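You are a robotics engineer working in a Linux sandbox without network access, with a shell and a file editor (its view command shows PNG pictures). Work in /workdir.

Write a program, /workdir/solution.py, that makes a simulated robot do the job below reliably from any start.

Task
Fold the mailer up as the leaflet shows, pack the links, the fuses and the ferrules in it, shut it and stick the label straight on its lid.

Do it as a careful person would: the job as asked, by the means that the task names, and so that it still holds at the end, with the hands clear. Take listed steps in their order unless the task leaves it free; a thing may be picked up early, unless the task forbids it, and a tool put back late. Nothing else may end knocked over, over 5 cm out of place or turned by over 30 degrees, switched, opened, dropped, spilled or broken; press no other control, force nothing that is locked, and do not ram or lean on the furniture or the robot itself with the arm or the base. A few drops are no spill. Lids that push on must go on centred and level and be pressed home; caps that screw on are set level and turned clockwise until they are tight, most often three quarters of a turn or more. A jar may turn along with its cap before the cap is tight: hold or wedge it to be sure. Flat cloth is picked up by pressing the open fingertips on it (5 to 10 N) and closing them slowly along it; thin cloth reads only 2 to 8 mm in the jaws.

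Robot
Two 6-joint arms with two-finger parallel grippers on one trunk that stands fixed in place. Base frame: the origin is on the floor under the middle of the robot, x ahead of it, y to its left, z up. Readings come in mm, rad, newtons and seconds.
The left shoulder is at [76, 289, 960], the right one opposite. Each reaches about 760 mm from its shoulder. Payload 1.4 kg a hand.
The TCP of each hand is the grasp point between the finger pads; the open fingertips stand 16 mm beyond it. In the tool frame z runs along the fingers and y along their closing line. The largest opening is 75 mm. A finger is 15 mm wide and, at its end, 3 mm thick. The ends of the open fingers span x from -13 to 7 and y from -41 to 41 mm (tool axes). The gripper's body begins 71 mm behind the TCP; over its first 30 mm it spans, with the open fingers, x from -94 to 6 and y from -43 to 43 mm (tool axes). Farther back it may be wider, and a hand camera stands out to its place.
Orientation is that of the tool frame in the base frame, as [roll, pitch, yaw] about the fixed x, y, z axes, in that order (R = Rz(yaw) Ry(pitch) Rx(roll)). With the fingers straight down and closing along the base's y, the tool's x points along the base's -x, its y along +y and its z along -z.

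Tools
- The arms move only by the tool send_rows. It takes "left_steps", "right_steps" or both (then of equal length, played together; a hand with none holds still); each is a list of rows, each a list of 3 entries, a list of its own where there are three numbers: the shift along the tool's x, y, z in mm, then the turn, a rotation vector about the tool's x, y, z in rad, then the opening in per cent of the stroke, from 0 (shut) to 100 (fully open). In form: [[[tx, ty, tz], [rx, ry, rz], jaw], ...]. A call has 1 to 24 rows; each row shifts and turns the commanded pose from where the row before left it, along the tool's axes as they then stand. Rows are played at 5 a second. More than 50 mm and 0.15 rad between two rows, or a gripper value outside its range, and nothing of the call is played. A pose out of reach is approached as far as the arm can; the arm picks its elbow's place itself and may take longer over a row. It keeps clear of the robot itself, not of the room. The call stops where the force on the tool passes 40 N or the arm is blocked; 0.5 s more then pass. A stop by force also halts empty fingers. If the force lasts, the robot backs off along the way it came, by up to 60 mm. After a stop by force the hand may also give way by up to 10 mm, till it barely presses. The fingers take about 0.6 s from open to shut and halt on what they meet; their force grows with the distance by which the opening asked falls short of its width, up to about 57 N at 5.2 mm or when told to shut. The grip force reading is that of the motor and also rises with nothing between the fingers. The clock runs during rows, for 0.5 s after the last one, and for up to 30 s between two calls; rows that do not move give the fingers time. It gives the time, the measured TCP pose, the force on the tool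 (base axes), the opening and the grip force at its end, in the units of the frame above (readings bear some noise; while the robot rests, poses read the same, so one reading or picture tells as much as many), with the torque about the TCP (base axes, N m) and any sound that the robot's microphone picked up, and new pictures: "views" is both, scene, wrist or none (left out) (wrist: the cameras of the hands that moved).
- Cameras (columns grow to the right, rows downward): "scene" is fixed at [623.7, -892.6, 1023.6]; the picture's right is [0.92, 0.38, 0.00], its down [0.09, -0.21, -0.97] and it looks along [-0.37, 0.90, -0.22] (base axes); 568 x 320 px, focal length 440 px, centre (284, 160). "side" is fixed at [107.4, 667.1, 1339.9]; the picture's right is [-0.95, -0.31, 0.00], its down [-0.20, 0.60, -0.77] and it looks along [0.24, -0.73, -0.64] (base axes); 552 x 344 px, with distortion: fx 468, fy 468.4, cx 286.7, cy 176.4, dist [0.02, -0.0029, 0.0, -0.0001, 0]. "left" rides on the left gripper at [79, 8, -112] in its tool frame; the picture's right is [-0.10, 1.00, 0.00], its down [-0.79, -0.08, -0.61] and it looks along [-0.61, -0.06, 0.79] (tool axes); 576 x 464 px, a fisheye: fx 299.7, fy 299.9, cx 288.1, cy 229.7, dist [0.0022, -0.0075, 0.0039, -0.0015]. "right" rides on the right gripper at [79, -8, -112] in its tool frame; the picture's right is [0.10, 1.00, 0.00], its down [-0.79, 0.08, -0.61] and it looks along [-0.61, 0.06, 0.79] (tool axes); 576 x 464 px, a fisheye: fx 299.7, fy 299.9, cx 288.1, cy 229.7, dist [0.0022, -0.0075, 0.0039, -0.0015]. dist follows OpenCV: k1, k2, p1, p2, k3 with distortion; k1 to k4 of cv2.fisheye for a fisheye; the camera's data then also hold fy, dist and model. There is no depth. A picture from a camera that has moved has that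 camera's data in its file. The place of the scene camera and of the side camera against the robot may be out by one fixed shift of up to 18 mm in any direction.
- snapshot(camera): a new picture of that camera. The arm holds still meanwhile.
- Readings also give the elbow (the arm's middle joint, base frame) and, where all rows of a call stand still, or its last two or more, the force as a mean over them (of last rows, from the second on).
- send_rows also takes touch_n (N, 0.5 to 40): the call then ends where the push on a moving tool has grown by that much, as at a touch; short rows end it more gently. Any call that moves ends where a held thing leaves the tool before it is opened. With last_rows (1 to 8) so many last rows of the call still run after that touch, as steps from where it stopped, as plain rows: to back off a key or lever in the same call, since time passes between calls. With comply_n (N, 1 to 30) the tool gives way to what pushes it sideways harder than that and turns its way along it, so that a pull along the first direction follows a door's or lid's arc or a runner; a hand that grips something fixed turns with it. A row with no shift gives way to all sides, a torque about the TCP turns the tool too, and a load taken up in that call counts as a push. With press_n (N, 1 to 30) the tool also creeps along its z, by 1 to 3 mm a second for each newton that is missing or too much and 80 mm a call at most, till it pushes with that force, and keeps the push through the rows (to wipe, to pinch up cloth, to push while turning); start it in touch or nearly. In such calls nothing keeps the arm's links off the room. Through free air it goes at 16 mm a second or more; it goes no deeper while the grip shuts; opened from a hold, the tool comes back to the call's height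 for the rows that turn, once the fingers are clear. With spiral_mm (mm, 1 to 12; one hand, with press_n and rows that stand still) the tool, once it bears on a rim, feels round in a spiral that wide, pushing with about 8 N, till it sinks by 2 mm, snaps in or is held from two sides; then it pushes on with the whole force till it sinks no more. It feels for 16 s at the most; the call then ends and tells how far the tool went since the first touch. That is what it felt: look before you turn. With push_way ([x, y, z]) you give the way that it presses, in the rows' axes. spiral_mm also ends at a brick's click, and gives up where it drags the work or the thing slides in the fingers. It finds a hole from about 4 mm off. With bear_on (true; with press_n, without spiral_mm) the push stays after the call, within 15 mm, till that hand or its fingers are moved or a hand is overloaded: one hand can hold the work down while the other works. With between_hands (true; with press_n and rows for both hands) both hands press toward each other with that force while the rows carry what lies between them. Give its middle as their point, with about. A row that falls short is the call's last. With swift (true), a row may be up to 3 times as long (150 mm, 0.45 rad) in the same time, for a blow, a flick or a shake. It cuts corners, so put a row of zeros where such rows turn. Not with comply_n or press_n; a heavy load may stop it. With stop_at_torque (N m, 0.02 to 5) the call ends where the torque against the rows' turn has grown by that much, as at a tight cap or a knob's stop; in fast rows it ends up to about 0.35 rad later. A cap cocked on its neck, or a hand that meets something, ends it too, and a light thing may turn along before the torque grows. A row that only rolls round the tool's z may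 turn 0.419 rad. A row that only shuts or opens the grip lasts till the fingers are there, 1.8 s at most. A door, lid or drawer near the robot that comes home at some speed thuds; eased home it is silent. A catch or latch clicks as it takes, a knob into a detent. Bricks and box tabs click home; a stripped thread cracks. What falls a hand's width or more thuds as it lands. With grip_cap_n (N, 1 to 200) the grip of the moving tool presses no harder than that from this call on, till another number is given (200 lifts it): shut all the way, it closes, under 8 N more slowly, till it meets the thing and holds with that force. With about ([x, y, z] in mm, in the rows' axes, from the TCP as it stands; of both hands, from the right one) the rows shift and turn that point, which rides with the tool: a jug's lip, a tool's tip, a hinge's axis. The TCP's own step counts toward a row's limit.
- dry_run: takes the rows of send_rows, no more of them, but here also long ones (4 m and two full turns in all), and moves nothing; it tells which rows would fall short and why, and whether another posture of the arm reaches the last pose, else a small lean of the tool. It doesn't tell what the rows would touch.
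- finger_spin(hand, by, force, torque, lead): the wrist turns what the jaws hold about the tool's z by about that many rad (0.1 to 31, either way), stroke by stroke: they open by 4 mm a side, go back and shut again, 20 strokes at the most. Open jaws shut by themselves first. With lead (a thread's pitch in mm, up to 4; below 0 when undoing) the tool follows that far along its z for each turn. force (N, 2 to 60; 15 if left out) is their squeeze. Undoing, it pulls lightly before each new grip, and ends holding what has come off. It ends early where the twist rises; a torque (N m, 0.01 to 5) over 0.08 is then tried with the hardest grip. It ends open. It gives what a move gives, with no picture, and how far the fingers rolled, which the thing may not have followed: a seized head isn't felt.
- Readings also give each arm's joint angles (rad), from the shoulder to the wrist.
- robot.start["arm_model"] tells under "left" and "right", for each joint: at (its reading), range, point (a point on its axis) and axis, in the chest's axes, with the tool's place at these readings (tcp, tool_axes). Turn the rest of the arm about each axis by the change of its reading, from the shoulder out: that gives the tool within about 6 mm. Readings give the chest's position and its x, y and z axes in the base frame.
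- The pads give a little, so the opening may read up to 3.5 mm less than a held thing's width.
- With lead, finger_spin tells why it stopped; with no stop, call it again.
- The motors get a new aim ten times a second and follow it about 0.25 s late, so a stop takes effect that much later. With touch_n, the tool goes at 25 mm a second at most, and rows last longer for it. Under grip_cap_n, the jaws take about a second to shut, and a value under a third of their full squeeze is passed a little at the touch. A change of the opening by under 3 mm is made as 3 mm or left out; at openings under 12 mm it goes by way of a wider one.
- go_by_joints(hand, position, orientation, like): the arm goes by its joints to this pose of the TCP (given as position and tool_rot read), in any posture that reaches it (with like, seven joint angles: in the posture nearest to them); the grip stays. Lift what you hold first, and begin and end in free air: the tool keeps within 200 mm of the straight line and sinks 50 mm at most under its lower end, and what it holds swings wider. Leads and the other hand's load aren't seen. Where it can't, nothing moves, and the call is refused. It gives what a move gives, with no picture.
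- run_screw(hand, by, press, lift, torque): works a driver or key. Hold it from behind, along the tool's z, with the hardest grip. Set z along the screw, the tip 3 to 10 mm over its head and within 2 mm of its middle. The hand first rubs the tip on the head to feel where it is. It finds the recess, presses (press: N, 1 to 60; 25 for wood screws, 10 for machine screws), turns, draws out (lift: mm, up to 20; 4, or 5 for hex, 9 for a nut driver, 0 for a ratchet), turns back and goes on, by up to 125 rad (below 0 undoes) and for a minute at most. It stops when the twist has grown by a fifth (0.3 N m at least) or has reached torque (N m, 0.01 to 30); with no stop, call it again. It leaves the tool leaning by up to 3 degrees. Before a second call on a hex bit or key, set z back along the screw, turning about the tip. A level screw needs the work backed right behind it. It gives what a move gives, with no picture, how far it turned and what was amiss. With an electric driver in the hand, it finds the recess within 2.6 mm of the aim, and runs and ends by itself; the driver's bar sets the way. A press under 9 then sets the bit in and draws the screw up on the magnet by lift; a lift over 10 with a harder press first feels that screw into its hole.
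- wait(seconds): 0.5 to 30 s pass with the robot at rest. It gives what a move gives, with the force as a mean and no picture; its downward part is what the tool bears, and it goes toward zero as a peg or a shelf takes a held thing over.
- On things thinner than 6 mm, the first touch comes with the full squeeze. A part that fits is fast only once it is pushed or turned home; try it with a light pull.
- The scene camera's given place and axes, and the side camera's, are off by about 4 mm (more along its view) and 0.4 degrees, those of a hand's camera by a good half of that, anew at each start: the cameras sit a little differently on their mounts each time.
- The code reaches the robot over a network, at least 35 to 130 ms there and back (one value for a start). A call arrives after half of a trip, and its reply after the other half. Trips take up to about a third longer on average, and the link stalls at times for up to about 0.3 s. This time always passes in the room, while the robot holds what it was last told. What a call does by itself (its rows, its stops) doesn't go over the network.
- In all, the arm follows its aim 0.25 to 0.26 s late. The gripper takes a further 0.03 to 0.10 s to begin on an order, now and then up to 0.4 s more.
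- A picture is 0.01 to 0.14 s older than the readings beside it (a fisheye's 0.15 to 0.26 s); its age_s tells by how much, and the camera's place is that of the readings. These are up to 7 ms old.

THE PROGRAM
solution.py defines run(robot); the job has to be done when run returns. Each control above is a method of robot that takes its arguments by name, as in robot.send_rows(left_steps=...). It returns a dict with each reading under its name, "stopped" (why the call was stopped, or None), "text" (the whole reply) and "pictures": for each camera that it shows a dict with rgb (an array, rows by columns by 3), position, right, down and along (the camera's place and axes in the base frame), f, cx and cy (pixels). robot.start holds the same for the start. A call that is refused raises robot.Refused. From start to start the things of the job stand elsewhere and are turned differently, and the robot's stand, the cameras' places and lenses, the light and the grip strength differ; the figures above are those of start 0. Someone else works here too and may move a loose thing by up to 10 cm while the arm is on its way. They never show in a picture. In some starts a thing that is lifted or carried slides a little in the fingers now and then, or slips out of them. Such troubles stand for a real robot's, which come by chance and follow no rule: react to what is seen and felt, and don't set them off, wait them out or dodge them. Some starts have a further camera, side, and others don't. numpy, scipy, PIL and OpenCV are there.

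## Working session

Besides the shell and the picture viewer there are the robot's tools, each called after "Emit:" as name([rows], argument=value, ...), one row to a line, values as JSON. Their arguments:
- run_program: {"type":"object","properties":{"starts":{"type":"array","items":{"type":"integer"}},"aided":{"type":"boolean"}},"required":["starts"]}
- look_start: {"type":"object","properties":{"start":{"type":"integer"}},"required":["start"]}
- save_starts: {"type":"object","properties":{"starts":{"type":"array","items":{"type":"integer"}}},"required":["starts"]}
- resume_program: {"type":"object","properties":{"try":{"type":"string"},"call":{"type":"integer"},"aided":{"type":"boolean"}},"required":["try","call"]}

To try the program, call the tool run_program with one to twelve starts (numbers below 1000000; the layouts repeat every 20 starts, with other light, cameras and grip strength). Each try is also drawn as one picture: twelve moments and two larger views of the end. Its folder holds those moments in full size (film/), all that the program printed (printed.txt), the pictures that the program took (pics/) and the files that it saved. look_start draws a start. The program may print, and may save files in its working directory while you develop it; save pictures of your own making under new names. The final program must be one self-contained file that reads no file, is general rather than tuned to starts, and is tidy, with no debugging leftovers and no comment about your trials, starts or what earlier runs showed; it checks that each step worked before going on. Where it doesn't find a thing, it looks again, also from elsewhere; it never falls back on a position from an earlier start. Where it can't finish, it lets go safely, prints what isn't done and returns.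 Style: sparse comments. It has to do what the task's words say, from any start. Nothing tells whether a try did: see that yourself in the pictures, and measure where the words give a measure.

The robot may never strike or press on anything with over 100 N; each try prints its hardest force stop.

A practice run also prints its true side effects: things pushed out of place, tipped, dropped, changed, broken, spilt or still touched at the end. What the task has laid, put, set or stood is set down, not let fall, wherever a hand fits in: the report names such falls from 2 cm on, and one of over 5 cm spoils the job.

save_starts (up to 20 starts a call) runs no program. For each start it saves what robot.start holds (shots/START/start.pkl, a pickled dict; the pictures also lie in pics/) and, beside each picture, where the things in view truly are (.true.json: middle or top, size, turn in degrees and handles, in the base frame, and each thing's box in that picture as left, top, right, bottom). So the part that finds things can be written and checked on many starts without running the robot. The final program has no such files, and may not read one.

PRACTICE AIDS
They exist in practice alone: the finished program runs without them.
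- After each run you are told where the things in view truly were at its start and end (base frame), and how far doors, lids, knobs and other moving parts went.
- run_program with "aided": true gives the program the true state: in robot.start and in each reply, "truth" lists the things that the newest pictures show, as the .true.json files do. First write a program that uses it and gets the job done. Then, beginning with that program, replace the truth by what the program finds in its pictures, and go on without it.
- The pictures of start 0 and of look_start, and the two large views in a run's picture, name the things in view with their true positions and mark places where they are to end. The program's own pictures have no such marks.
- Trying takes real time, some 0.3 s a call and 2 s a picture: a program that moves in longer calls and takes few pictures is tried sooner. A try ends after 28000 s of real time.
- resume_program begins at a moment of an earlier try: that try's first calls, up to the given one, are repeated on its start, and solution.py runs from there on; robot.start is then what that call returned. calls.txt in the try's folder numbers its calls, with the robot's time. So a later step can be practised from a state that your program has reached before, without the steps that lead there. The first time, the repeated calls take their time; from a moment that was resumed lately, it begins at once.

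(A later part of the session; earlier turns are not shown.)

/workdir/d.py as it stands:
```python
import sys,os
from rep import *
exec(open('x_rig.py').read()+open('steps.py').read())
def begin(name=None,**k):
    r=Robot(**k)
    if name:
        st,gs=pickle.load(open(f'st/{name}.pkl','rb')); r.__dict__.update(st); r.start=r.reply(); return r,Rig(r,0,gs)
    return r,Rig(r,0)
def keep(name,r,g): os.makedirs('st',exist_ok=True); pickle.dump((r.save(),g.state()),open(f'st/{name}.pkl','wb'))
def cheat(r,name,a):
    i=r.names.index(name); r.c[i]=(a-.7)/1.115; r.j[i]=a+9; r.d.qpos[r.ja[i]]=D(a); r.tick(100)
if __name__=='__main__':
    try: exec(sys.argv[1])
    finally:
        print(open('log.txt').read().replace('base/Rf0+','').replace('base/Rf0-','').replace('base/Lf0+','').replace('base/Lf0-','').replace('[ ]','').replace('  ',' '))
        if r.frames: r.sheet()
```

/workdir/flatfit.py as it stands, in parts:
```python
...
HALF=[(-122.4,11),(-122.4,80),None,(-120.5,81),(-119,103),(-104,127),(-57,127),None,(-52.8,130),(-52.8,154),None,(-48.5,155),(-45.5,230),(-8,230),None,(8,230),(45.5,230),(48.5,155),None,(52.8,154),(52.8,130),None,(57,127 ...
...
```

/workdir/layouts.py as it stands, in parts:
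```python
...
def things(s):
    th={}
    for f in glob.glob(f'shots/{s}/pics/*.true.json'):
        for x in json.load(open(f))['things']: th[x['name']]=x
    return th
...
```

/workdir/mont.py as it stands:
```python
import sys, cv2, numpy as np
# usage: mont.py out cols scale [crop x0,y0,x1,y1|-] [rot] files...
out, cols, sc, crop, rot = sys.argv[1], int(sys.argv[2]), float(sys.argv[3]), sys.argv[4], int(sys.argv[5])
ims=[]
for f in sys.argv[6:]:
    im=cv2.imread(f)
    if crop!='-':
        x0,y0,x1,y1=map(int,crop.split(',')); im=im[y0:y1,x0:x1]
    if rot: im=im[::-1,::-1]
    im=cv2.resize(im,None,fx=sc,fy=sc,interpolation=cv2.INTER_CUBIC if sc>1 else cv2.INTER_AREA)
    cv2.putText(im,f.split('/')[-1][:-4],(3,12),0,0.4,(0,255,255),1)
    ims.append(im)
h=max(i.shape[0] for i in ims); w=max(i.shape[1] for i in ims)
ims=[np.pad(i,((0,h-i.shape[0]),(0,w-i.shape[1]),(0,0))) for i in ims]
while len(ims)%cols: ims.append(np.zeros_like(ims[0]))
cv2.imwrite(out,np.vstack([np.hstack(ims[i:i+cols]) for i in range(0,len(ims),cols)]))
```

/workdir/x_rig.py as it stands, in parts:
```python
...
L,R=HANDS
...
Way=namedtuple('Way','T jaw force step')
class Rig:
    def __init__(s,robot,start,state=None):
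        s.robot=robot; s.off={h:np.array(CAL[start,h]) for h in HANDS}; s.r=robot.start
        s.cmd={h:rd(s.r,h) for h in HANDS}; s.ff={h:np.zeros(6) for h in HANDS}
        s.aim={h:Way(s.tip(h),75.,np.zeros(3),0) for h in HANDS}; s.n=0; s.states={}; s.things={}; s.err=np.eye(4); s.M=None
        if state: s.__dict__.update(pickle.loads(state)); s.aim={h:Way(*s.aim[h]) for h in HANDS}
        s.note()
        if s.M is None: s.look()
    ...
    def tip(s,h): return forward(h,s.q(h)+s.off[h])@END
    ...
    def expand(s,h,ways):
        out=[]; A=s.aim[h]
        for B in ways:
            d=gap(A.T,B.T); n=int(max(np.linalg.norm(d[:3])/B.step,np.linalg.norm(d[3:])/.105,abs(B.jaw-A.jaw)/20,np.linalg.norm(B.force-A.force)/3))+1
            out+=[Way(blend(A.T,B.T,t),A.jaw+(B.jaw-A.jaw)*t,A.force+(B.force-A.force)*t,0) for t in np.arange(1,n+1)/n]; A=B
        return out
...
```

```bash
cd /workdir && cat rep.py && cat steps_old.py && ls runs | tail -30
```

```text
"""My own rough model of arms + blank, for designing motions offline."""
import mujoco, sys
exec(open('src/a_math.py').read())
D=math.radians
def mir(P): return [(u,-v) for u,v in P]
def rect(u0,u1,v0,v1): return [(u0,v0),(u1,v0),(u1,v1),(u0,v1)]
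EAR=[(54.5,79.9),(57,127),(104,127),(119,103),(120.5,79.9)]
WING=[(125.5,72),(127,85),(131,95),(142,111),(155,124),(167,134),(194,134),(216,72)]
TUCK=[(222.4,68),(268,66.5),(281,61),(287,47)]
PAN={'base':(None,None,None,0,rect(-51.5,51.5,-83.1,83.1)),
 'front wall':('base',(-51.5,0),(0,1),160,rect(-122.4,-51.5,-79.9,79.9)),
 'back wall':('base',(51.5,0),(0,-1),160,rect(51.5,122.4,-79.9,79.9)),
 'lid':('back wall',(122.4,0),(0,-1),144,rect(122.4,222.4,-72,72)),
 'tuck flap':('lid',(222.4,0),(0,-1),136,TUCK+mir(TUCK)[::-1])}
for n,s in (('left',1),('right',-1)):
    m=lambda P,a=1:[(a*u,s*v) for u,v in P]
    PAN.update({n+' front ear':('front wall',(0,s*79.9),(s,0),66,m(EAR,-1)),n+' back ear':('back wall',(0,s*79.9),(s,0),66,m(EAR)),
     n+' lid wing':('lid',(0,s*72),(s,0),90,m(WING)),n+' outer wall':('base',(0,s*83.1),(s,0),105,m(rect(-52.8,52.8,83.1,154.2))),
     n+' wall top':(n+' outer wall',(0,s*154.2),(s,0),97,m(rect(-48.5,48.5,154.2,161.1))),
     n+' inner wall':(n+' wall top',(0,s*161.1),(s,0),97,m([(-48.3,161.1),(48.3,161.1),(45.5,230),(-45.5,230)]))})
FING=[(0,2,-3.5,5),(16,4.5,-13,6),(30,7,-22,6),(50,15,-38,6),(68,23,-62,6),(76,23.5,-94,6),(87,23.5,-94,6)]
f=lambda a:' '.join('%.6g'%x for x in np.ravel(a))
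mm=lambda a:f(np.array(a,float)/1000)
class Refused(Exception): pass
class Robot:
    Refused=Refused
    def __init__(s,x=340,y=0,yaw=0,k=.11,dens=.5,mu=.55,muf=.75,frac=.535,seed=None):
        A='';B='';act='';s.frac=frac
        def panel(n):
            nonlocal A
            par,at,ax,L,P=PAN[n]; A+=f'<mesh name="{n}" vertex="{mm([(u,v,z) for u,v in P for z in (-1.35,1.35)])}"/>'
            j=f'<joint name="{n}" pos="{mm((*at,0))}" axis="{f((*ax,0))}" range="{D(-60)} {D(170 if "inner" in n or "top" in n else 140)}" armature="2e-6" damping="{k*L/105*.02}" solimplimit=".99 .999 .001"/>' if par else '<freejoint/>'
            w=f'pos="{mm((x,y,721.4))}" euler="0 0 {D(yaw)}"' if not par else ''
            return f'<body name="{n}" {w}>{j}<geom name="{n}" type="mesh" mesh="{n}" density="{dens/.0027}" friction="{mu}" rgba=".85 .65 .4 1"/>'+''.join(panel(c) for c in PAN if PAN[c][0]==n)+'</body>'
        B+=panel('base')
        for i in range(len(FING)-1):
            for sg in (1,-1): A+=f'<mesh name="f{i}{sg}" vertex="{mm([(xx,sg*yy,16-d) for d,t,x0,x1 in FING[i:i+2] for xx in (x0,x1) for yy in (0,t)])}"/>'
        for h in HANDS:
            sd=SIDE[h]; ways=[[0,0,-sd],[0,1,0],[0,1,0],[0,1,0],[0,0,sd],[-sd,0,0]]; ct=2 if sd>0 else 4
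            G=f'contype="{ct}" conaffinity="{7-ct}" friction="{muf}" rgba="{".45 .5 .7 1" if sd>0 else ".45 .65 .5 1"}" mass="0"'
            B+=f'<body pos="0 {.3*sd} 0" gravcomp="1">'; nxt=list(JOINT_AT[1:])+[np.array([480,0,1284])]
            for i in range(6):
                kp=80 if i<3 else 10
                B+=f'<body gravcomp="1"><inertial pos="{mm((JOINT_AT[i]+nxt[i])/2)}" mass="{[.2,1.4,1,.45,.4,.6][i]}" diaginertia=".001 .001 .001"/><joint name="{h}{i}" pos="{mm(JOINT_AT[i])}" axis="{f(ways[i])}" armature="{.03 if i<3 else .002}" damping="{5 if i<3 else 1}" frictionloss="{kp*[3,12,7,5,7,5.5][i]/1000}" solimpfriction=".999 .9999 .001" solreffriction=".005 1"/>'
                act+=f'<position joint="{h}{i}" kp="{kp}"/>'
                if i==2: B+=f'<geom name="{h} forearm" type="capsule" size=".03" fromto="{mm([(140,0,1284),(325,0,1284)])}" {G}/>'
                if i==3: B+=f'<geom name="{h} motor" type="cylinder" size=".03" fromto="{mm([(399,0,1320),(399,0,1380)])}" {G}/>'
            B+=f'<body name="{h}" gravcomp="1" pos="{mm(TOOL_ZERO[:3,3])}" xyaxes="{f(TOOL_ZERO[:3,:2].T)}"><geom name="{h} palm" type="box" pos="{mm((-44,0,-82))}" size="{mm((50,42,11))}" {G}/><geom name="{h} neck" type="cylinder" size=".029" fromto="{mm([(-44,0,-90),(-44,0,-190)])}" {G}/><geom name="{h} camera" type="box" pos="{mm((84,8*sd,-118))}" size="{mm((12,12,12))}" {G}/><geom name="{h} stalk" type="capsule" size=".004" fromto="{mm([(-20,0,-118),(79,8*sd,-118)])}" {G}/>'
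            for sg in (1,-1):
                B+=f'<body gravcomp="1"><inertial pos="0 0 -.04" mass=".05" diaginertia="2e-5 2e-5 2e-5"/><joint name="{h}f{sg}" type="slide" axis="0 {sg} 0" armature=".3" damping="150"/>'+''.join(f'<geom name="{h} finger{i}{"+-"[sg<0]}" type="mesh" mesh="f{i}{sg}" {G}/>' for i in range(len(FING)-1))+'</body>'
                act+=f'<position joint="{h}f{sg}" kp="22000" forcerange="-57 57"/>'
            B+='</body>'*8
        B+='<body><geom name="slab" type="box" pos=".072 0 .825" size=".1 .4 .035" contype="0" conaffinity="0" group="3" rgba="0 0 0 0"/></body>'
        s.m=m=mujoco.MjModel.from_xml_string(f'<mujoco><compiler angle="radian"/><option timestep=".002" integrator="implicitfast" cone="elliptic" impratio="5" tolerance="1e-7"/><default><geom solimp=".99 .999 .001" solref=".005 1"/></default><asset>{A}</asset><worldbody><geom name="table" type="plane" pos="0 0 .72" size="1 1 1" friction="{mu}" rgba=".8 .82 .8 1"/>{B}</worldbody><actuator>{act}</actuator></mujoco>')
        s.d=d=mujoco.MjData(m); s.names=list(PAN)[1:]; s.ja=np.array([m.joint(n).qposadr[0] for n in s.names]); s.ji=np.array([m.joint(n).id for n in s.names])
        s.k=np.array([k*PAN[n][3]/105 for n in s.names]); s.c=np.zeros(16); s.j=np.zeros(16); s.age=np.zeros(16); s.locked=np.zeros(16,bool)
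        s.cmd={};s.qc={};s.jaw={h:75. for h in HANDS};s.cap={h:57 for h in HANDS}; s.frames=[]; s.touch={}; s.peak=np.zeros(16); s.film=0; s.tf=0
        for i,h in enumerate(HANDS):
            s.cmd[h]=pose((300,SIDE[h]*250,950),axes(-UP,(-1,0,0))); s.qc[h]=inverse(h,s.cmd[h])[0]; a=m.joint(h+'0').qposadr[0]
            d.qpos[a:a+8]=d.ctrl[8*i:8*i+8]=np.r_[s.qc[h]-JOINT_ZERO,.0375,.0375]
        s.big=[[i for i in range(m.ngeom) if m.geom(i).name.startswith(h+' ') and m.geom(i).name.split()[1][:4] in('fore','moto','palm','neck','came','fing') and m.geom(i).name[-2:-1] not in list('0135')] for h in HANDS]; s.near=s.slab=99; s.slabg=m.geom('slab').id
        s.tick(30); s.start=s.reply()
    def tick(s,n=1):
        m,d=s.m,s.d
        for _ in range(n):
            q=np.degrees(d.qpos[s.ja]); s.peak=np.maximum(s.peak,q); up=s.c+.7+.115*abs(s.c); load=(q-11)*.64>up
            s.age=np.where(load,s.age+.01,0); s.c=np.maximum(s.c,((q-11)*(s.frac+.125*(1-np.exp(-s.age/15)))-.7)/1.115*(q>12)-99*(q<=12)); s.c=np.minimum(s.c,q+30)
            b=(.7+.115*abs(s.c))/4; s.j=np.clip(s.j,q-b,q+b)
            for i in (s.names.index('left outer wall'),s.names.index('right outer wall')):
                if not s.locked[i] and q[i]>80 and q[i:i+3].sum()>267.5 and abs(q[i+1]-90)<25: s.locked[i:i+3]=True
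            pk=np.maximum(s.peak,11); kk=s.k*57.3*(1+.001*(pk-11))/(11+(1-s.frac)*(pk-11)); m.jnt_stiffness[s.ji]=np.where(s.locked,.5,5*kk); m.qpos_spring[s.ja]=np.radians(np.where(s.locked,90,(s.c+4*s.j)/5))
            mujoco.mj_step(m,d,5)
            if round(d.time*100)%5==0:
                for c in d.contact:
                    a,b=sorted((c.geom1,c.geom2))
                    if b>17 and c.dist<0: s.touch[m.geom(a).name+'/'+m.geom(b).name.replace('left ','L').replace('right ','R').replace('finger','f')]=1
            if round(d.time*100)%20==0:
                g=min(mujoco.mj_geomDistance(m,d,a,b,.03,None) if np.linalg.norm(d.geom_xpos[a]-d.geom_xpos[b])<.16 else 1 for a in s.big[0] for b in s.big[1])*1000; s.near=min(s.near,g)
                for a in s.big[0]+s.big[1]:
                    s.slab=min(s.slab,mujoco.mj_geomDistance(m,d,a,s.slabg,.03,None)*1000 if 'fore' not in m.geom(a).name else 99)
            if s.film and d.time>s.tf: s.tf=d.time+s.film; s.shot()
    def angles(s): return dict(zip(s.names,np.degrees(s.d.qpos[s.ja])))
    def frame(s,n): b=s.d.body(n); return pose(b.xpos*1000,b.xmat.reshape(3,3))
    def reply(s,text=''):
        r={'clock':round(s.d.time,1),'stopped':None,'text':text,'pictures':{}}
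        for i,h in enumerate(HANDS):
            a=s.m.joint(h+'0').qposadr[0]; q=s.d.qpos[a:a+6]+JOINT_ZERO; T,P,W=chain(h,q)
            J=np.r_[np.cross(W,(T[:3,3]-P)/1000).T,W.T]
            r[h+'_position']=T[:3,3]; r[h+'_tool_rot']=Rotation.from_matrix(T[:3,:3]).as_euler('xyz'); r[h+'_gripper_width']=round(s.d.qpos[a+6:a+8].sum()*1000,1)
            r[h+'_force']=-np.linalg.lstsq(J.T,s.d.actuator_force[8*i:8*i+6],rcond=1e-3)[0][:3]
        B=s.frame('base'); r['truth']=[dict(name='mailer',centre=list(B[:3,3].round(1)),yaw=round(math.degrees(yaw_of(B))-90,1),tilt=round(math.degrees(math.acos(min(1,B[2,2])))))]+[dict(name='mailer '+n,now=round(a,1)) for n,a in s.angles().items()]
        if s.touch: r['text']+='['+' '.join(k.replace('left ','L').replace('right ','R').replace(' wall','').replace(' ','_') for k in s.touch)+']'
        r['text']+=(f' ARMS{s.near:.0f}' if s.near<25 else '')+(f' SLAB{s.slab:.0f}' if s.slab<15 else ''); s.near=s.slab=99
        s.touch={}
        return r
    def send_rows(s,left_steps=None,right_steps=None,grip_cap_n=None,**kw):
        rows={h:r for h,r in zip(HANDS,(left_steps,right_steps)) if r}; text=''
        for n in range(len(list(rows.values())[0])+3):
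            go={}
            for h in rows:
                i=HANDS.index(h); q=s.qc[h]
                if grip_cap_n: s.m.actuator_forcerange[8*i+6:8*i+8]=-min(57,grip_cap_n),min(57,grip_cap_n)
                if n<len(rows[h]):
                    t,w,j=rows[h][n]; s.cmd[h]=s.cmd[h]@twist(np.r_[t,w]); q,mg=inverse(h,s.cmd[h]); s.jaw[h]=j*.75
                    if mg<0: text=f'{h} out of reach {q.round(2)}'
                go[h]=(s.qc[h],q); s.qc[h]=q
            for k in range(20):
                for h,(a,b) in go.items():
                    i=8*HANDS.index(h); s.d.ctrl[i:i+6]=a+(b-a)*(k+1)/20-JOINT_ZERO
                    s.d.ctrl[i+6:i+8]+=np.clip((s.jaw[h] if s.jaw[h]>0 else -3)/2000-s.d.ctrl[i+6],-.0006,.0006)*(s.jaw[h]>0 or s.d.ctrl[i+6]>0)
                s.tick()
        return s.reply(text)
    def wait(s,seconds): s.tick(int(seconds*100)); return s.reply()
    def snapshot(s,camera): return {}
    def save(s): return {k:(mujoco.MjData.__copy__(v) if k=='d' else __import__('copy').deepcopy(v)) for k,v in s.__dict__.items() if k not in('m','frames')}
    def shot(s,tag='',views=None,W=230,H=190):
        ims=[]
        for az,el in views or getattr(s,'views',((150,25),)):
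            al=-np.array([math.cos(D(az))*math.cos(D(el)),math.sin(D(az))*math.cos(D(el)),math.sin(D(el))]); ri=unit(np.cross(al,UP)); do=np.cross(al,ri)
            o=s.d.body('base').xpos+np.array(getattr(s,'centre',(20,0,60)))/1000-al*.9; X,Y=np.meshgrid(np.arange(W)-W/2,np.arange(H)-H/2); F=getattr(s,'zoom',480)
            V=al+X[...,None]/F*ri+Y[...,None]/F*do; gid=np.zeros(W*H,np.int32); dist=np.zeros(W*H); nr=np.zeros(W*H*3)
            V=V.reshape(-1,3); V/=np.linalg.norm(V,axis=1)[:,None]; nr=nr.reshape(-1,3); ray=mujoco.mj_ray
            for i in range(W*H): ray(s.m,s.d,o,V[i],None,1,-1,gid[i:i+1],nr[i])
            im=s.m.geom_rgba[gid][:,:3]*(.55+.45*abs(nr.reshape(-1,3)@unit((.3,.5,.8))))[:,None]; im=im.reshape(H,W,3); G=s.m.geom_bodyid[gid].reshape(H,W)
            im[:-1,:-1][(G[1:,:-1]!=G[:-1,:-1])|(G[:-1,1:]!=G[:-1,:-1])]*=.4; ims.append(im)
        im=np.ascontiguousarray((np.vstack(ims)[...,::-1]*255).astype(np.uint8)); cv2.putText(im,f'{s.d.time:.1f} {tag}',(3,12),0,.45,(0,0,200)); s.frames.append(im)
    def sheet(s,cols=6,out='v/a.png'):
        F=s.frames+[s.frames[0]*0]*(-len(s.frames)%cols); cv2.imwrite(out,np.vstack([np.hstack(F[i:i+cols]) for i in range(0,len(F),cols)]))
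if __name__=='__main__':
    import time; t=time.time(); r=Robot(); r.wait(5); print(time.time()-t, r.m.body_subtreemass[1]); r.shot(); print(time.time()-t); r.sheet(1)
def hold(g,h,u=0,v=30,out=38,cam=90,press=10):
    w=lambda z,**k: g.way(h,(u,v,z),0,out,cam,**k)
    g.go({h:[w(110),w(14),w(1,step=4),w(2,force=(0,0,-press))]})
def release(g,h):
    A=g.aim[h]; g.go({h:[A._replace(force=A.force*0,step=5),A._replace(T=pose((0,0,110))@A.T,force=A.force*0,step=20)]})
def land(g,h,u,v,**k):
    g.go({h:[g.way(h,(u,v,30),**k),g.way(h,(u,v,6),step=10,**k),g.way(h,(u,v,-4.5),step=2.5,**k)]})
    return g.local(h)[2]

def crease(g,h,hinge,dirn,length,to=70,**k):
    "hinge (u,v), dirn: unit (u,v) from hinge to edge"
    hinge=np.array(hinge,float); dirn=np.array(dirn,float)
    at=lambda r,z,**kk: g.way(h,(*(hinge+dirn*r),z),**{**k,**kk})
    z=land(g,h,*(hinge+dirn*(length+10)),**k); r=length-14
    g.go({h:[at(length+10,z-2),at(r,z-2,step=2.5)]})
    g.go({h:[at(r,z+5,step=1),at(r-1,z+12,step=2)]},'lifted',views='wrist')
    g.go({h:[at(r*cosd(a),r*sind(a)+z,step=5) for a in np.linspace(20,to,6)]},'creased',views='wrist')
    g.go({h:[at(length*cosd(to)+6,length*sind(to)+20,step=8)]})
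def front_wall(g,h=L):
    o=OTHER[h]; k=dict(back=0,cam=90)
    g.go({h:[g.way(h,(-135,35,110),**k)],o:[g.way(o,(25,40,110),0,38,90)]}); hold(g,o,25,40)
    crease(g,h,(-51.5,35),(-1,0),71,**k)
    arc=lambda a,r,v=35,**kk: g.way(h,(-51.5-r*cosd(a),v,r*sind(a)),**{**k,**kk})
    g.go({h:[g.way(h,(-135,40,70),**k),g.way(h,(-135,45,10),**k)]},'out',views='wrist')
    g.go({h:[arc(12,66,45,step=8),arc(30,58,45,step=8),arc(45,55,50,step=8)]+[arc(a,55,55,out=30,step=10) for a in (60,80,100,120,137)]+[arc(139,55,55,out=30,force=(0,0,-2))]},'front',views='wrist')
    g.wait(25)
    g.go({h:[arc(a,58,55,out=30) for a in (120,100,80,60)]+[g.way(h,(-105,60,110),**k)]},'off',views='wrist')
def front_ear(g,h,a=80):
    def at(e,r,s=45,off=4,**k):
        v=80+r*cosd(e)+off*sind(e); n=r*sind(e)-off*cosd(e)
        return g.way(h,(-51.5-s*cosd(a)+n*sind(a),v,s*sind(a)+n*cosd(a)),**{**dict(out=35,cam=90,step=10),**k})
    g.go({h:[at(-35,45,110,step=25),at(-35,45,step=25)]})
    g.go({h:[at(e,36,35) for e in (0,25,50,75,100,120,135)]},'ear',views='wrist')
    g.wait(10)
    g.go({h:[at(e,36,35) for e in (110,85,60,35)]+[at(35,45,110,step=25)]},'off',views='wrist')
def side_up(g,h):
    k=dict(back=0,out=0)
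    g.go({h:[g.way(h,(-15,242,110),**k)]})
    crease(g,h,(-15,159),(0,1),71,**k)
    arc=lambda a,r,**kk: g.way(h,(-10,159+r*cosd(a),r*sind(a)+2),**{**k,**kk})
    g.go({h:[g.way(h,(-10,243,70),**k),g.way(h,(-10,243,8),**k)]},'out',views='wrist')
    g.go({h:[arc(8,66,step=8),arc(28,56,step=8),arc(45,52,step=8,out=20)]+[arc(a,50,out=25,step=10) for a in (60,80,100,120,140,155)]},'fold',views='wrist')
    g.wait(4)
    g.go({h:[arc(a,52,out=25) for a in (130,105,80,55)]+[g.way(h,(-10,215,40),10,40)]},'off',views='wrist')
def side_roll(g,h):
    k=dict(back=10,out=45,jaw=45,pad=1)
    g.go({h:[g.way(h,(-5,215,25),**k)]})
    g.go({h:[g.way(h,(-5,215,6),**k),g.way(h,(-5,174,5),step=10,**k),g.way(h,(-5,170,-4),step=2.5,**k)]},'land',views='wrist')
    z=g.local(h)[2]-22.5*sind(45)
    arc=lambda a,r,**kk: g.way(h,(-5,83+r*cosd(a)+1.5*sind(a),r*sind(a)+z*cosd(a)),**{**k,**kk})
    g.go({h:[arc(0,87),arc(0,62,step=2.5),arc(5,62,step=1.5),arc(15,60,step=3)]},'lift',views='wrist')
    g.go({h:[arc(a,r,step=6,back=20,jaw=j) for a,r,j in ((30,57,48),(45,54,52),(60,51,56),(75,48,60),(93,45,62))]},'up',views='wrist')
    for z,w,out in ((42,46,29),(38,38,21),(33,22,11),(32,12,3),(32,0,0)):
        g.go({h:[g.way(h,(3,82.5 if w else 79.6,z),25,out,jaw=w,pad=1,step=4)]*(3 if w==0 else 1)},'roll',views='wrist',grip_cap_n=25)
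    g.go({h:[g.way(h,(3,79.6,32),25,0,jaw=24)]*3+[g.way(h,(-20,79.6,100),25,0,jaw=24,step=10),g.way(h,(-20,130,130),25,20,jaw=24)]},'off',views='both')
def test_lift(g,h,hinge,dirn,length,pre,dz,**k):
    hinge=np.array(hinge,float); dirn=np.array(dirn,float)
    at=lambda r,z,**kk: g.way(h,(*(hinge+dirn*r),z),**{**k,**kk})
    g.quiet=True
    g.go({h:[at(length+8,14),at(length+8,3,step=6),at(length+8,dz,step=2.5)]}); z=g.local(h)[2]; r=length-pre
    g.go({h:[at(r,dz,step=3)]}); p0=g.local(h); F=g.r[h+'_force']; txt=''
    for zz in (2,6,10,14,18):
        g.go({h:[at(r,zz,step=2)]},views='wrist'); p1=g.local(h)-p0; txt+=' | %.1f %.1f %.1f'%(p1[0],p1[2],g.angle('front wall')*1.24)
        if p1[0]>5: break
    log(pre,dz,k['back'],k['jaw'],'z0 %.1f'%z,p0.round(1),np.round(F),txt)
    g.go({h:[at(r,1,step=4),at(length+8,3,step=8),at(length+8,14)]}); g.look()
def back_wall(g,h=L,r=118):
    o=OTHER[h]; k=dict(back=4,out=0)
    g.go({h:[g.way(h,(175,144,90),**k)],o:[g.way(o,(175,25,110),20,35,150)]})
    w=lambda z,**k: g.way(o,(175,25,z),20,35,150,**k)
    g.go({o:[w(14),w(1,step=4),w(2,force=(0,0,-10))]})
    crease(g,h,(175,72),(0,1),62,to=60,**k)
    release(g,o)
    w=lambda z,**k: g.way(o,(-10,55,z),0,42,90,jaw=60,**k)
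    g.go({o:[w(100),w(14),w(1,step=4),w(2,force=(0,0,-10))],h:[g.way(h,(175,150,60),0,30),g.way(h,(51.5+r,140,20),0,50),g.way(h,(51.5+r,135,5),0,50,step=8)]},'held',views='wrist')
    arc=lambda a,v,out,n=0,**k: g.way(h,(51.5+r*cosd(a)-n*sind(a),v,r*sind(a)+n*cosd(a)),0,out,step=12,**k)
    g.go({h:[arc(0,92,50,4),arc(10,92,55,4)]},'under',views='wrist')
    g.go({h:[arc(25,92,60),arc(45,92,60)]},'45',views='wrist')
    g.go({h:[arc(70,92,60),arc(90,92,55)]},'90',views='both')
    g.go({h:[arc(105,92,55)]},'105',views='both')
    g.wait(10)
    for a in (80,60,40,20): g.go({h:[arc(a,92,58)]},str(a),views='wrist')
    g.go({h:[arc(15,165,55)]},'off',views='both')
003_start16
003_start3
003_start5
004_start5
005_start5
006_start5
007_start5
008_start5
009_start5
010_start5
011_start5
012_start5
013_start16
014_start16
015_start16
016_start16
017_start16
018_start16
019_start5
020_start5
021_start5
022_start5
023_start16
024_start16
025_start5
026_start16
027_start16
028_start5
029_start5
030_start16
```

View /workdir/start0/pics/000_side.png

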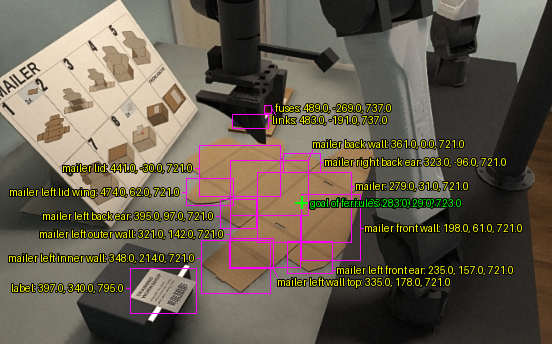

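```bash
cd /workdir && python3 - <<'E'
s=open('x_rig.py').read()
s=s.replace("A.force+(B.force-A.force)*t,0) for t","A.force+(B.force-A.force)*t,B.step) for t")
s=s.replace("Way(s.tip(h),75.,np.zeros(3),0)","Way(s.tip(h),75.,np.zeros(3),20)")
s=s.replace("np.linalg.norm(d[:3])/B.step","np.linalg.norm(d[:3])/(B.step or 10)")
open('x_rig.py','w').write(s)
E
time python3 d.py "r,g=begin(x=324,y=10,yaw=3); r.views=((140,25),); back_wall(g); keep('back',r,g)"; ls v | head -50
```

```text
1 l e[-1 0 -3] F[-8 3 -1] r e[-1 1 -2] F[-5 -2 0] [0 0] 3  
2 held r e[-1 0 2] F[-2 -1 22] [0 0] 3  [lid/Rf0-]
3 l e[0 0 0] F[1 0 6] [0 0] 3  [lid/Rf0- table/Lf0+]
4 pinned l e[ 0 -1 0] F[-10 12  6] r e[-1 1 2] F[-2 -4 22] [0 0] 3  [table/Lf0+ lid/Rf0- Llid_wing/Lf0-]
5 lifted l e[ 0 1 -9] F[-1 9 -2] [0 0] 3 Llid_wing=11 [table/Lf0+ lid/Rf0- Llid_wing/Lf0-]
6 creased l e[ 0 10 -11] F[-11  9  2] [ 0 -1] 3 Llid_wing=40 [lid/Rf0- Llid_wing/Lf0-]
7 l e[0 0 1] F[-1 0 -2] r e[-2 1 2] F[-2 -1 22] [ 0 -1] 3 Llid_wing=16 [lid/Rf0- Llid_wing/Lf0-]
8 r e[0 3 5] F[ 0 0 -1] [ 0 -1] 3 Llid_wing=16 [lid/Rf0-]
10 held r e[-1 1 3] F[ 1 -1 22] [0 0] 3 Llid_wing=16 
11 out l e[-1 0 -1] F[-6 -1 3] [0 0] 3 Llid_wing=16 
12 under l e[ 4 -1 9] F[ 5 1 -1] [-4 -1] 3 Llid_wing=16 [ Llid_wing/Lf1- Llid_wing/Lf0+ Llid_wing/Lf1+ Llid_wing/Lf0-]
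13 85 l e[-8 -1 0] F[ 5 2 -2] [-4 -1] 3 Llid_wing=16 
14 rest l e[-1 -2 0] F[1 1 2] [-4 -1] 3 Llid_wing=16 
15 r e[1 1 2] F[ 0 0 -3] [-4 -1] 3 Llid_wing=16 
16 held r e[ 1 -1 2] F[ 2 -1 21] [-4 0] 3 Llid_wing=16 [Rwall_top/Rf0- Router/Rf0- Rwall_top/Rf0+ Router/Rf0+]
17 100 l e[-10  0 -2] F[ 6 0 -2] [-5 0] 3 Llid_wing=16 [Rwall_top/Rf0+ Rwall_top/Rf0- Router/Rf0+]
18 140 l e[-9 4 -4] F[1 1 3] [-5 0] 3 Llid_wing=16 [Rwall_top/Rf0+ Rwall_top/Rf0-]
21 off l e[1 1 0] F[-6 -2 2] [-6 0] 4 Llid_wing=16 [Rwall_top/Rf0+ Rwall_top/Rf0- Router/Rf0+][Rwall_top/Rf0+ Rwall_top/Rf0- Router/Rf0+]

a.png
b.png
m_left_0.png
m_left_10.png
m_right_0.png
m_right_10.png
m_scene_0.png
m_scene_10.png
m_side_0.png
m_side_10.png
real	0m20.084s
user	0m19.812s
sys	0m0.116s
```

View /workdir/v/a.png

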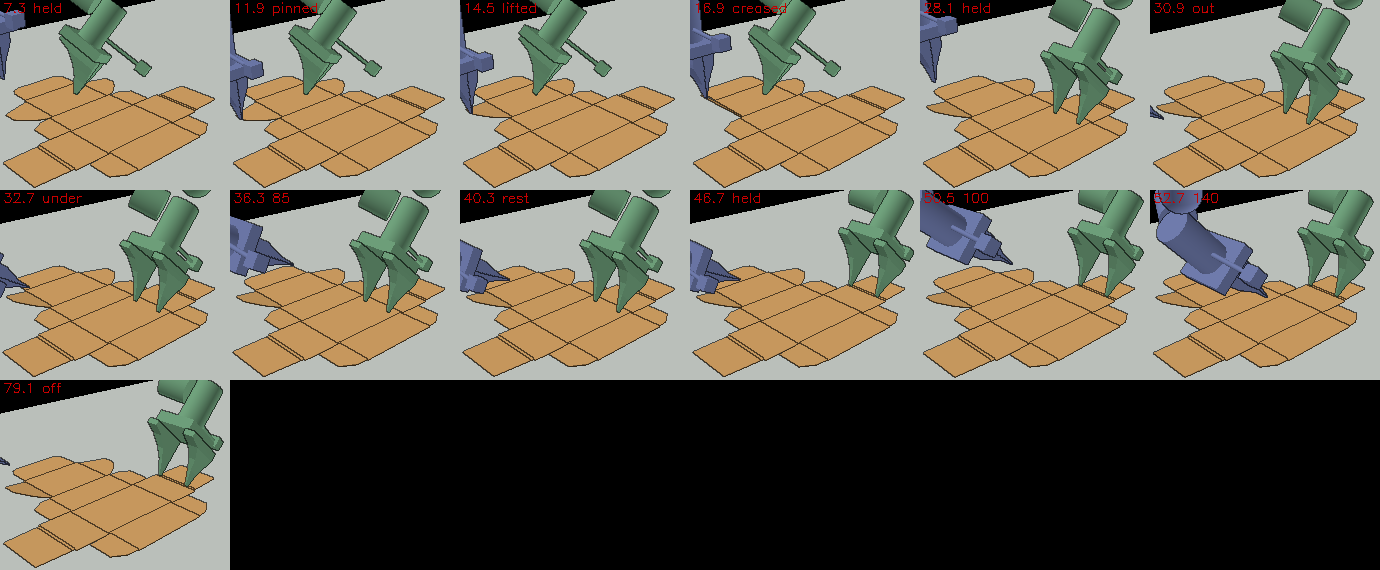

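```bash
cd /workdir && cat layouts.py | head -30; python3 - <<'E'
from layouts import things
t=things(0)
print({k:{kk:vv for kk,vv in v.items() if kk not in('box','name')} for k,v in t.items() if not k.startswith('mailer ')})
E
```

```text
import json,glob,numpy as np,cv2
from flatfit import HALF
def things(s):
    th={}
    for f in glob.glob(f'shots/{s}/pics/*.true.json'):
        for x in json.load(open(f))['things']: th[x['name']]=x
    return th
if __name__=='__main__':
    print({k:{a:b for a,b in v.items() if a!='box'} for k,v in things(0).items() if not k.startswith('mailer ') })
    ims=[]
    for s in range(20):
        th=things(s); im=np.full((300,420,3),255,np.uint8); px=lambda P:np.int32(np.c_[210-P[:,1]*.38,300-P[:,0]*.38])
        def poly(P,c,yaw,col):
            a=np.radians(yaw); R=np.array([[np.cos(a),-np.sin(a)],[np.sin(a),np.cos(a)]]); cv2.polylines(im,[px(np.array(P,float)@R.T+c[:2])],True,col,1,cv2.LINE_AA)
        H=[p for p in HALF if p]; m=th['mailer']; poly(H+[(u,-v) for u,v in H[::-1]],m['centre'],m['yaw']+90,(0,100,200))
        for k,t in th.items():
            if k.startswith('mailer') or 'size' not in t or 'centre' not in t: continue
            a,b=t['size'][0]/2,t['size'][1]/2; poly([(a,b),(-a,b),(-a,-b),(a,-b)],t['centre'],t.get('yaw',0),(0,0,0))
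        cv2.line(im,(0,int(300-172*.38)),(420,int(300-172*.38)),(200,200,200))
        for y in (300,-300): cv2.circle(im,tuple(px(np.array([[60,y]]))[0].tolist()),int(495*.38),(200,255,200))
        cv2.putText(im,str(s),(4,16),0,.6,(0,0,255)); cv2.rectangle(im,(0,0),(419,299),(0,0,0)); ims.append(im)
    cv2.imwrite('v/a.png',np.vstack([np.hstack(ims[i:i+4]) for i in range(0,20,4)]))
{'mailer': {'centre': [279.0, 31.0, 721.0], 'size': [166.0, 103.0, 3.0], 'yaw': -111.0, 'tilt': 0, 'foot_top_z': [720.0, 723.0]}, 'links': {'centre': [483.0, -191.0, 737.0], 'size': [76.0, 46.0, 16.0], 'yaw': 5.0, 'tilt': 0, 'foot_top_z': [729.0, 745.0]}, 'fuses': {'centre': [489.0, -269.0, 737.0], 'size': [76.0, 46.0, 16.0], 'yaw': 5.0, 'tilt': 0, 'foot_top_z': [729.0, 745.0]}, 'ferrules': {'centre': [495.0, -346.0, 737.0], 'size': [76.0, 46.0, 16.0], 'yaw': 5.0, 'tilt': 0, 'foot_top_z': [729.0, 745.0]}, 'label': {'centre': [397.0, 340.0, 795.0], 'size': [55.0, 75.0, 0.0], 'yaw': -91.0, 'tilt': 0, 'foot_top_z': [795.0, 796.0]}}
```

```bash
cd /workdir && python3 mont.py v/a.png 4 0.62 - 0 $(for s in 0 1 2 3 4 5 6 7 8 9 10 11 12 13 14 15 16 17 18 19; do ls shots/$s/pics/*scene.png; done) ; ls shots/0 shots/0/pics
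```

```text
shots/0:
pics
start.pkl

shots/0/pics:
000_left.json
000_left.png
000_left.true.json
000_right.json
000_right.png
000_right.true.json
000_scene.json
000_scene.png
000_scene.true.json
000_side.json
000_side.png
000_side.true.json
```

View /workdir/v/a.png

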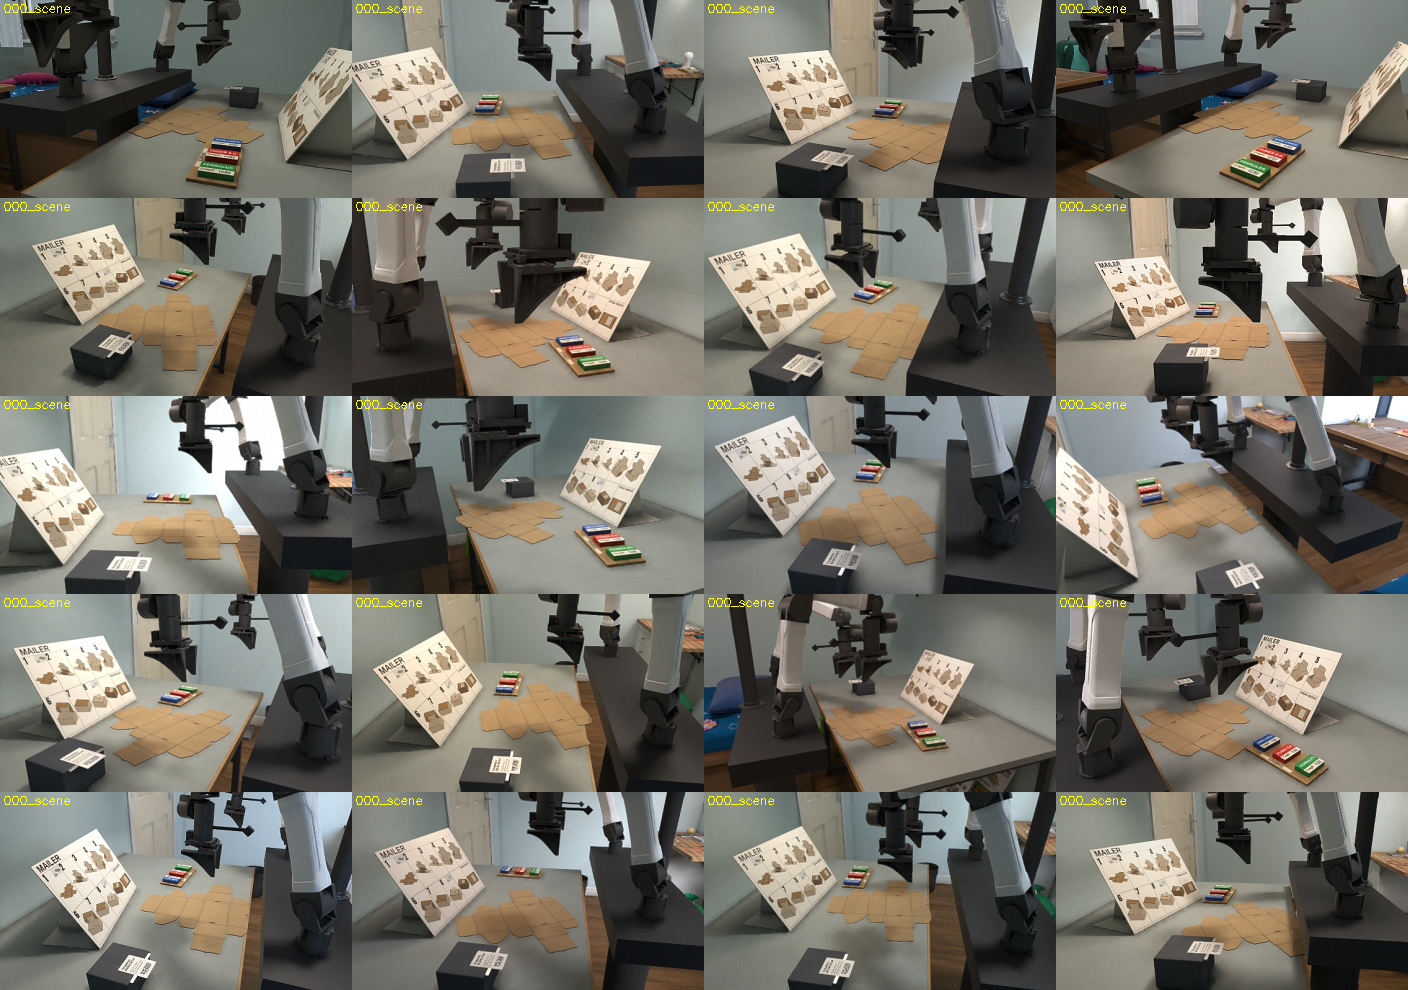

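```bash
cd /workdir && python3 - <<'E'
from layouts import *
ims=[]
for s in range(20):
    th=things(s); im=np.full((220,340,3),255,np.uint8); px=lambda P:np.int32(np.c_[170-P[:,1]*.33,250-P[:,0]*.33])
    def poly(P,c,yaw,col):
        a=np.radians(yaw); R=np.array([[np.cos(a),-np.sin(a)],[np.sin(a),np.cos(a)]]); cv2.polylines(im,[px(np.array(P,float)@R.T+c[:2])],True,col,1,cv2.LINE_AA)
    rect=lambda a,b,o=0:[(a+o,b),(-a+o,b),(-a+o,-b),(a+o,-b)]
    H=[p for p in HALF if p]; m=th['mailer']; poly(H+[(u,-v) for u,v in H[::-1]],m['centre'],m['yaw']+90,(0,100,200))
    C=[th[k] for k in ('links','fuses','ferrules') if k in th]
    for t in C: poly(rect(38,23),t['centre'],t['yaw'],(0,0,0))
    poly(rect(53,112),np.mean([t['centre'] for t in C],0),C[0]['yaw'],(0,0,0))
    if 'label' in th: l=th['label']; poly(rect(60,59,45),l['centre'],l['yaw']+90,(200,0,0))
    for x in (172,300,400,500): cv2.line(im,(0,int(250-x*.33)),(420,int(250-x*.33)),(210,210,210))
    cv2.putText(im,f"{s} ({m['centre'][0]:.0f},{m['centre'][1]:.0f},{m['yaw']+90:.0f})",(4,14),0,.45,(0,0,255)); cv2.rectangle(im,(0,0),(339,219),(0,0,0)); ims.append(im)
cv2.imwrite('v/a.png',np.vstack([np.hstack(ims[i:i+4]) for i in range(0,20,4)]))
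E
```

```text
(no output)
```

View /workdir/v/a.png

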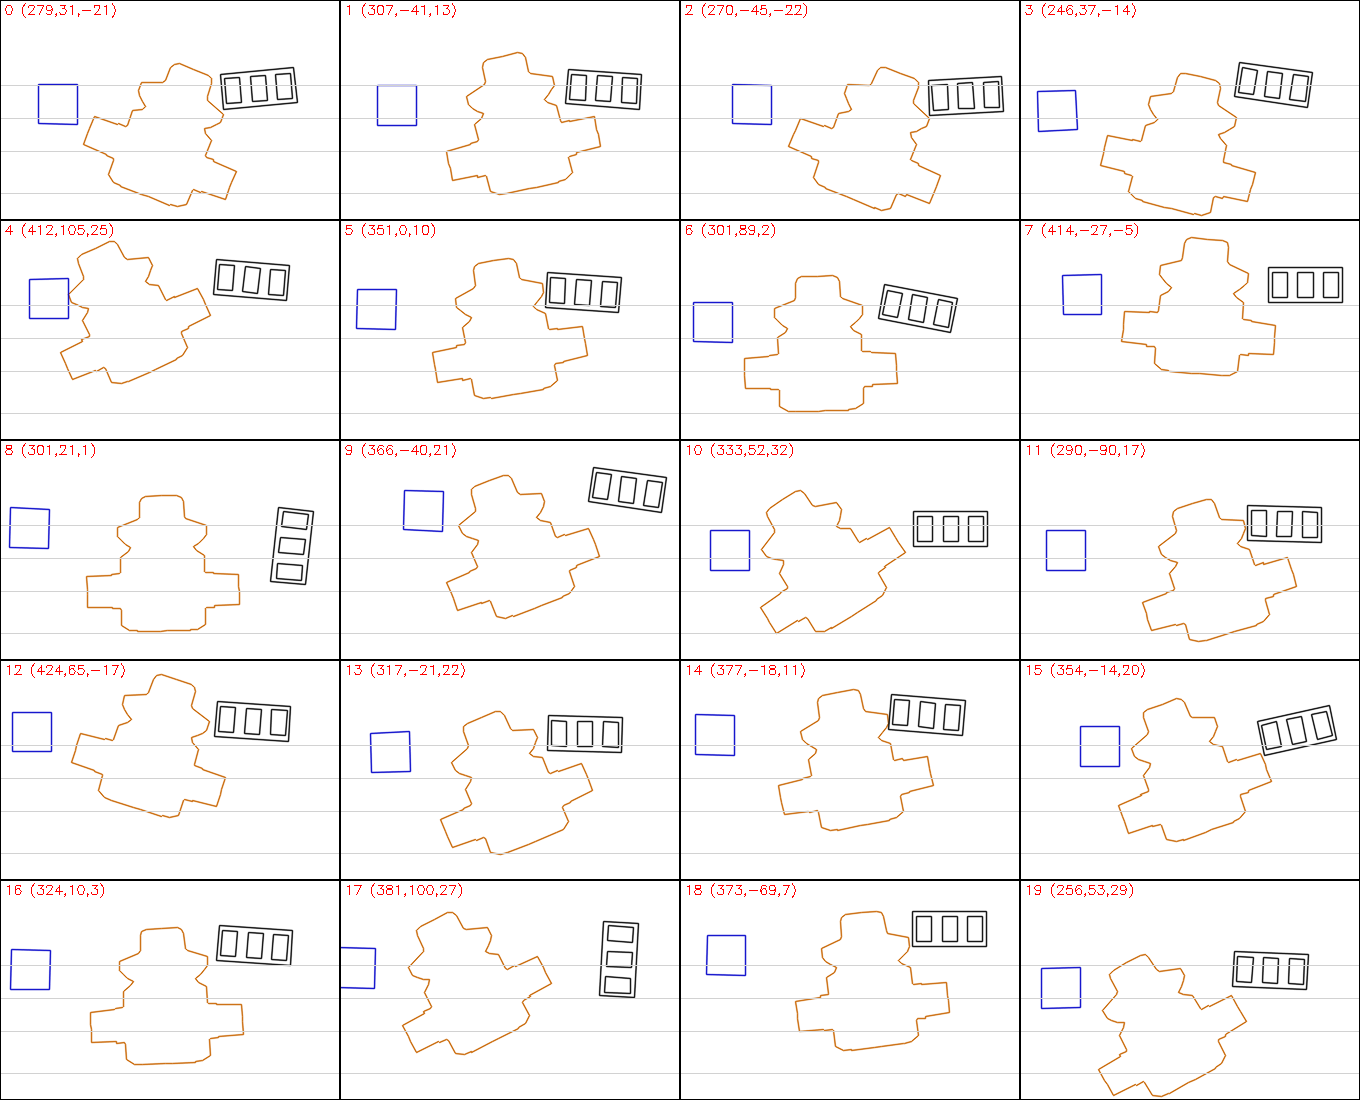

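```bash
cd /workdir && ls runs/011_start5 runs/010_start5; head -20 runs/011_start5/calls.txt | cut -c1-200; head -12 runs/011_start5/log.txt | tr -s ' ' | cut -c1-220; ls *.py; grep -n "drag" *.py | head
```

```text
runs/010_start5:
calls.txt
film
film.png
log.txt
pics
printed.txt
solution.py
states.pkl

runs/011_start5:
calls.txt
film
film.png
log.txt
pics
printed.txt
solution.py
states.pkl
1 4.4 s send_rows
2 5.4 s send_rows
3 6.7 s send_rows
4 9.5 s send_rows
5 11.3 s send_rows
6 15.0 s send_rows
7 16.4 s send_rows
8 17.9 s send_rows
9 19.9 s send_rows
10 22.1 s send_rows
11 24.4 s send_rows
12 26.6 s send_rows
13 28.5 s send_rows
14 30.9 s send_rows
15 33.3 s send_rows
16 53.9 s wait
17 54.0 s snapshot
18 56.5 s send_rows
19 59.5 s send_rows
20 80.1 s wait
1 r tip [-2.5 -1.4 57.8] err [-2.4 -1.3 -2.1] F [0. 0.4 1.6] w 75.0 l tip [ 21.8 250.5 178.5] err [-0.9 0.5 -0.1] F [ 2.4 -1.1 0.2] w 0.0 
 [351.0, 0.0, 721.0] -80.0 0 {}
2 r tip [-2.8 0.1 13.5] err [-2.7 0.1 -1.5] F [1.2 0.1 2.7] w 75.0 
 [351.0, 0.0, 721.0] -80.0 0 {}
3 down r tip [-6.7 -4.1 3. ] err [-6.4 -3.9 0.1] F [-3.7 -2.1 12.1] w 74.8 
 [351.0, 0.0, 721.0] -80.0 0 {}
4 drag r tip [14. 4.7 3.1] err [-3.4 -4.6 0.2] F [-7.2 -4.9 8.1] w 74.8 
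 [379.0, 18.0, 722.0] -82.0 0 {}
5 r tip [-1. -1.8 38.1] err [-1.9 -1.6 -1.9] F [ 3.1 2.4 -1.6] w 75.0 
 [378.0, 18.0, 722.0] -82.0 0 {}
6 r tip [ 5.1 -32.8 42. ] err [-0.9 -1.6 -0.8] F [ 2.9 1.6 -0.2] w 0.0 l tip [-119.6 31.4 92.1] err [-0.5 0.9 -0.3] F [ 0.7 -1.2 -1.7] w 0.0 
 [378.0, 18.0, 722.0] -82.0 0 {}
build.py
calib1.py
calib2.py
calib3.py
coll.py
coll2.py
d.py
e1.py
e2.py
fing.py
flatfit.py
geo.py
layouts.py
mont.py
rep.py
solution.py
steps.py
steps_old.py
t.py
x_calib.py
x_rig.py
e1.py:8:    g.play({R:g.via(R,hold(1,-4),step=2)},force={R:(-4,0,-6)},tag='drag',views='wrist')
```

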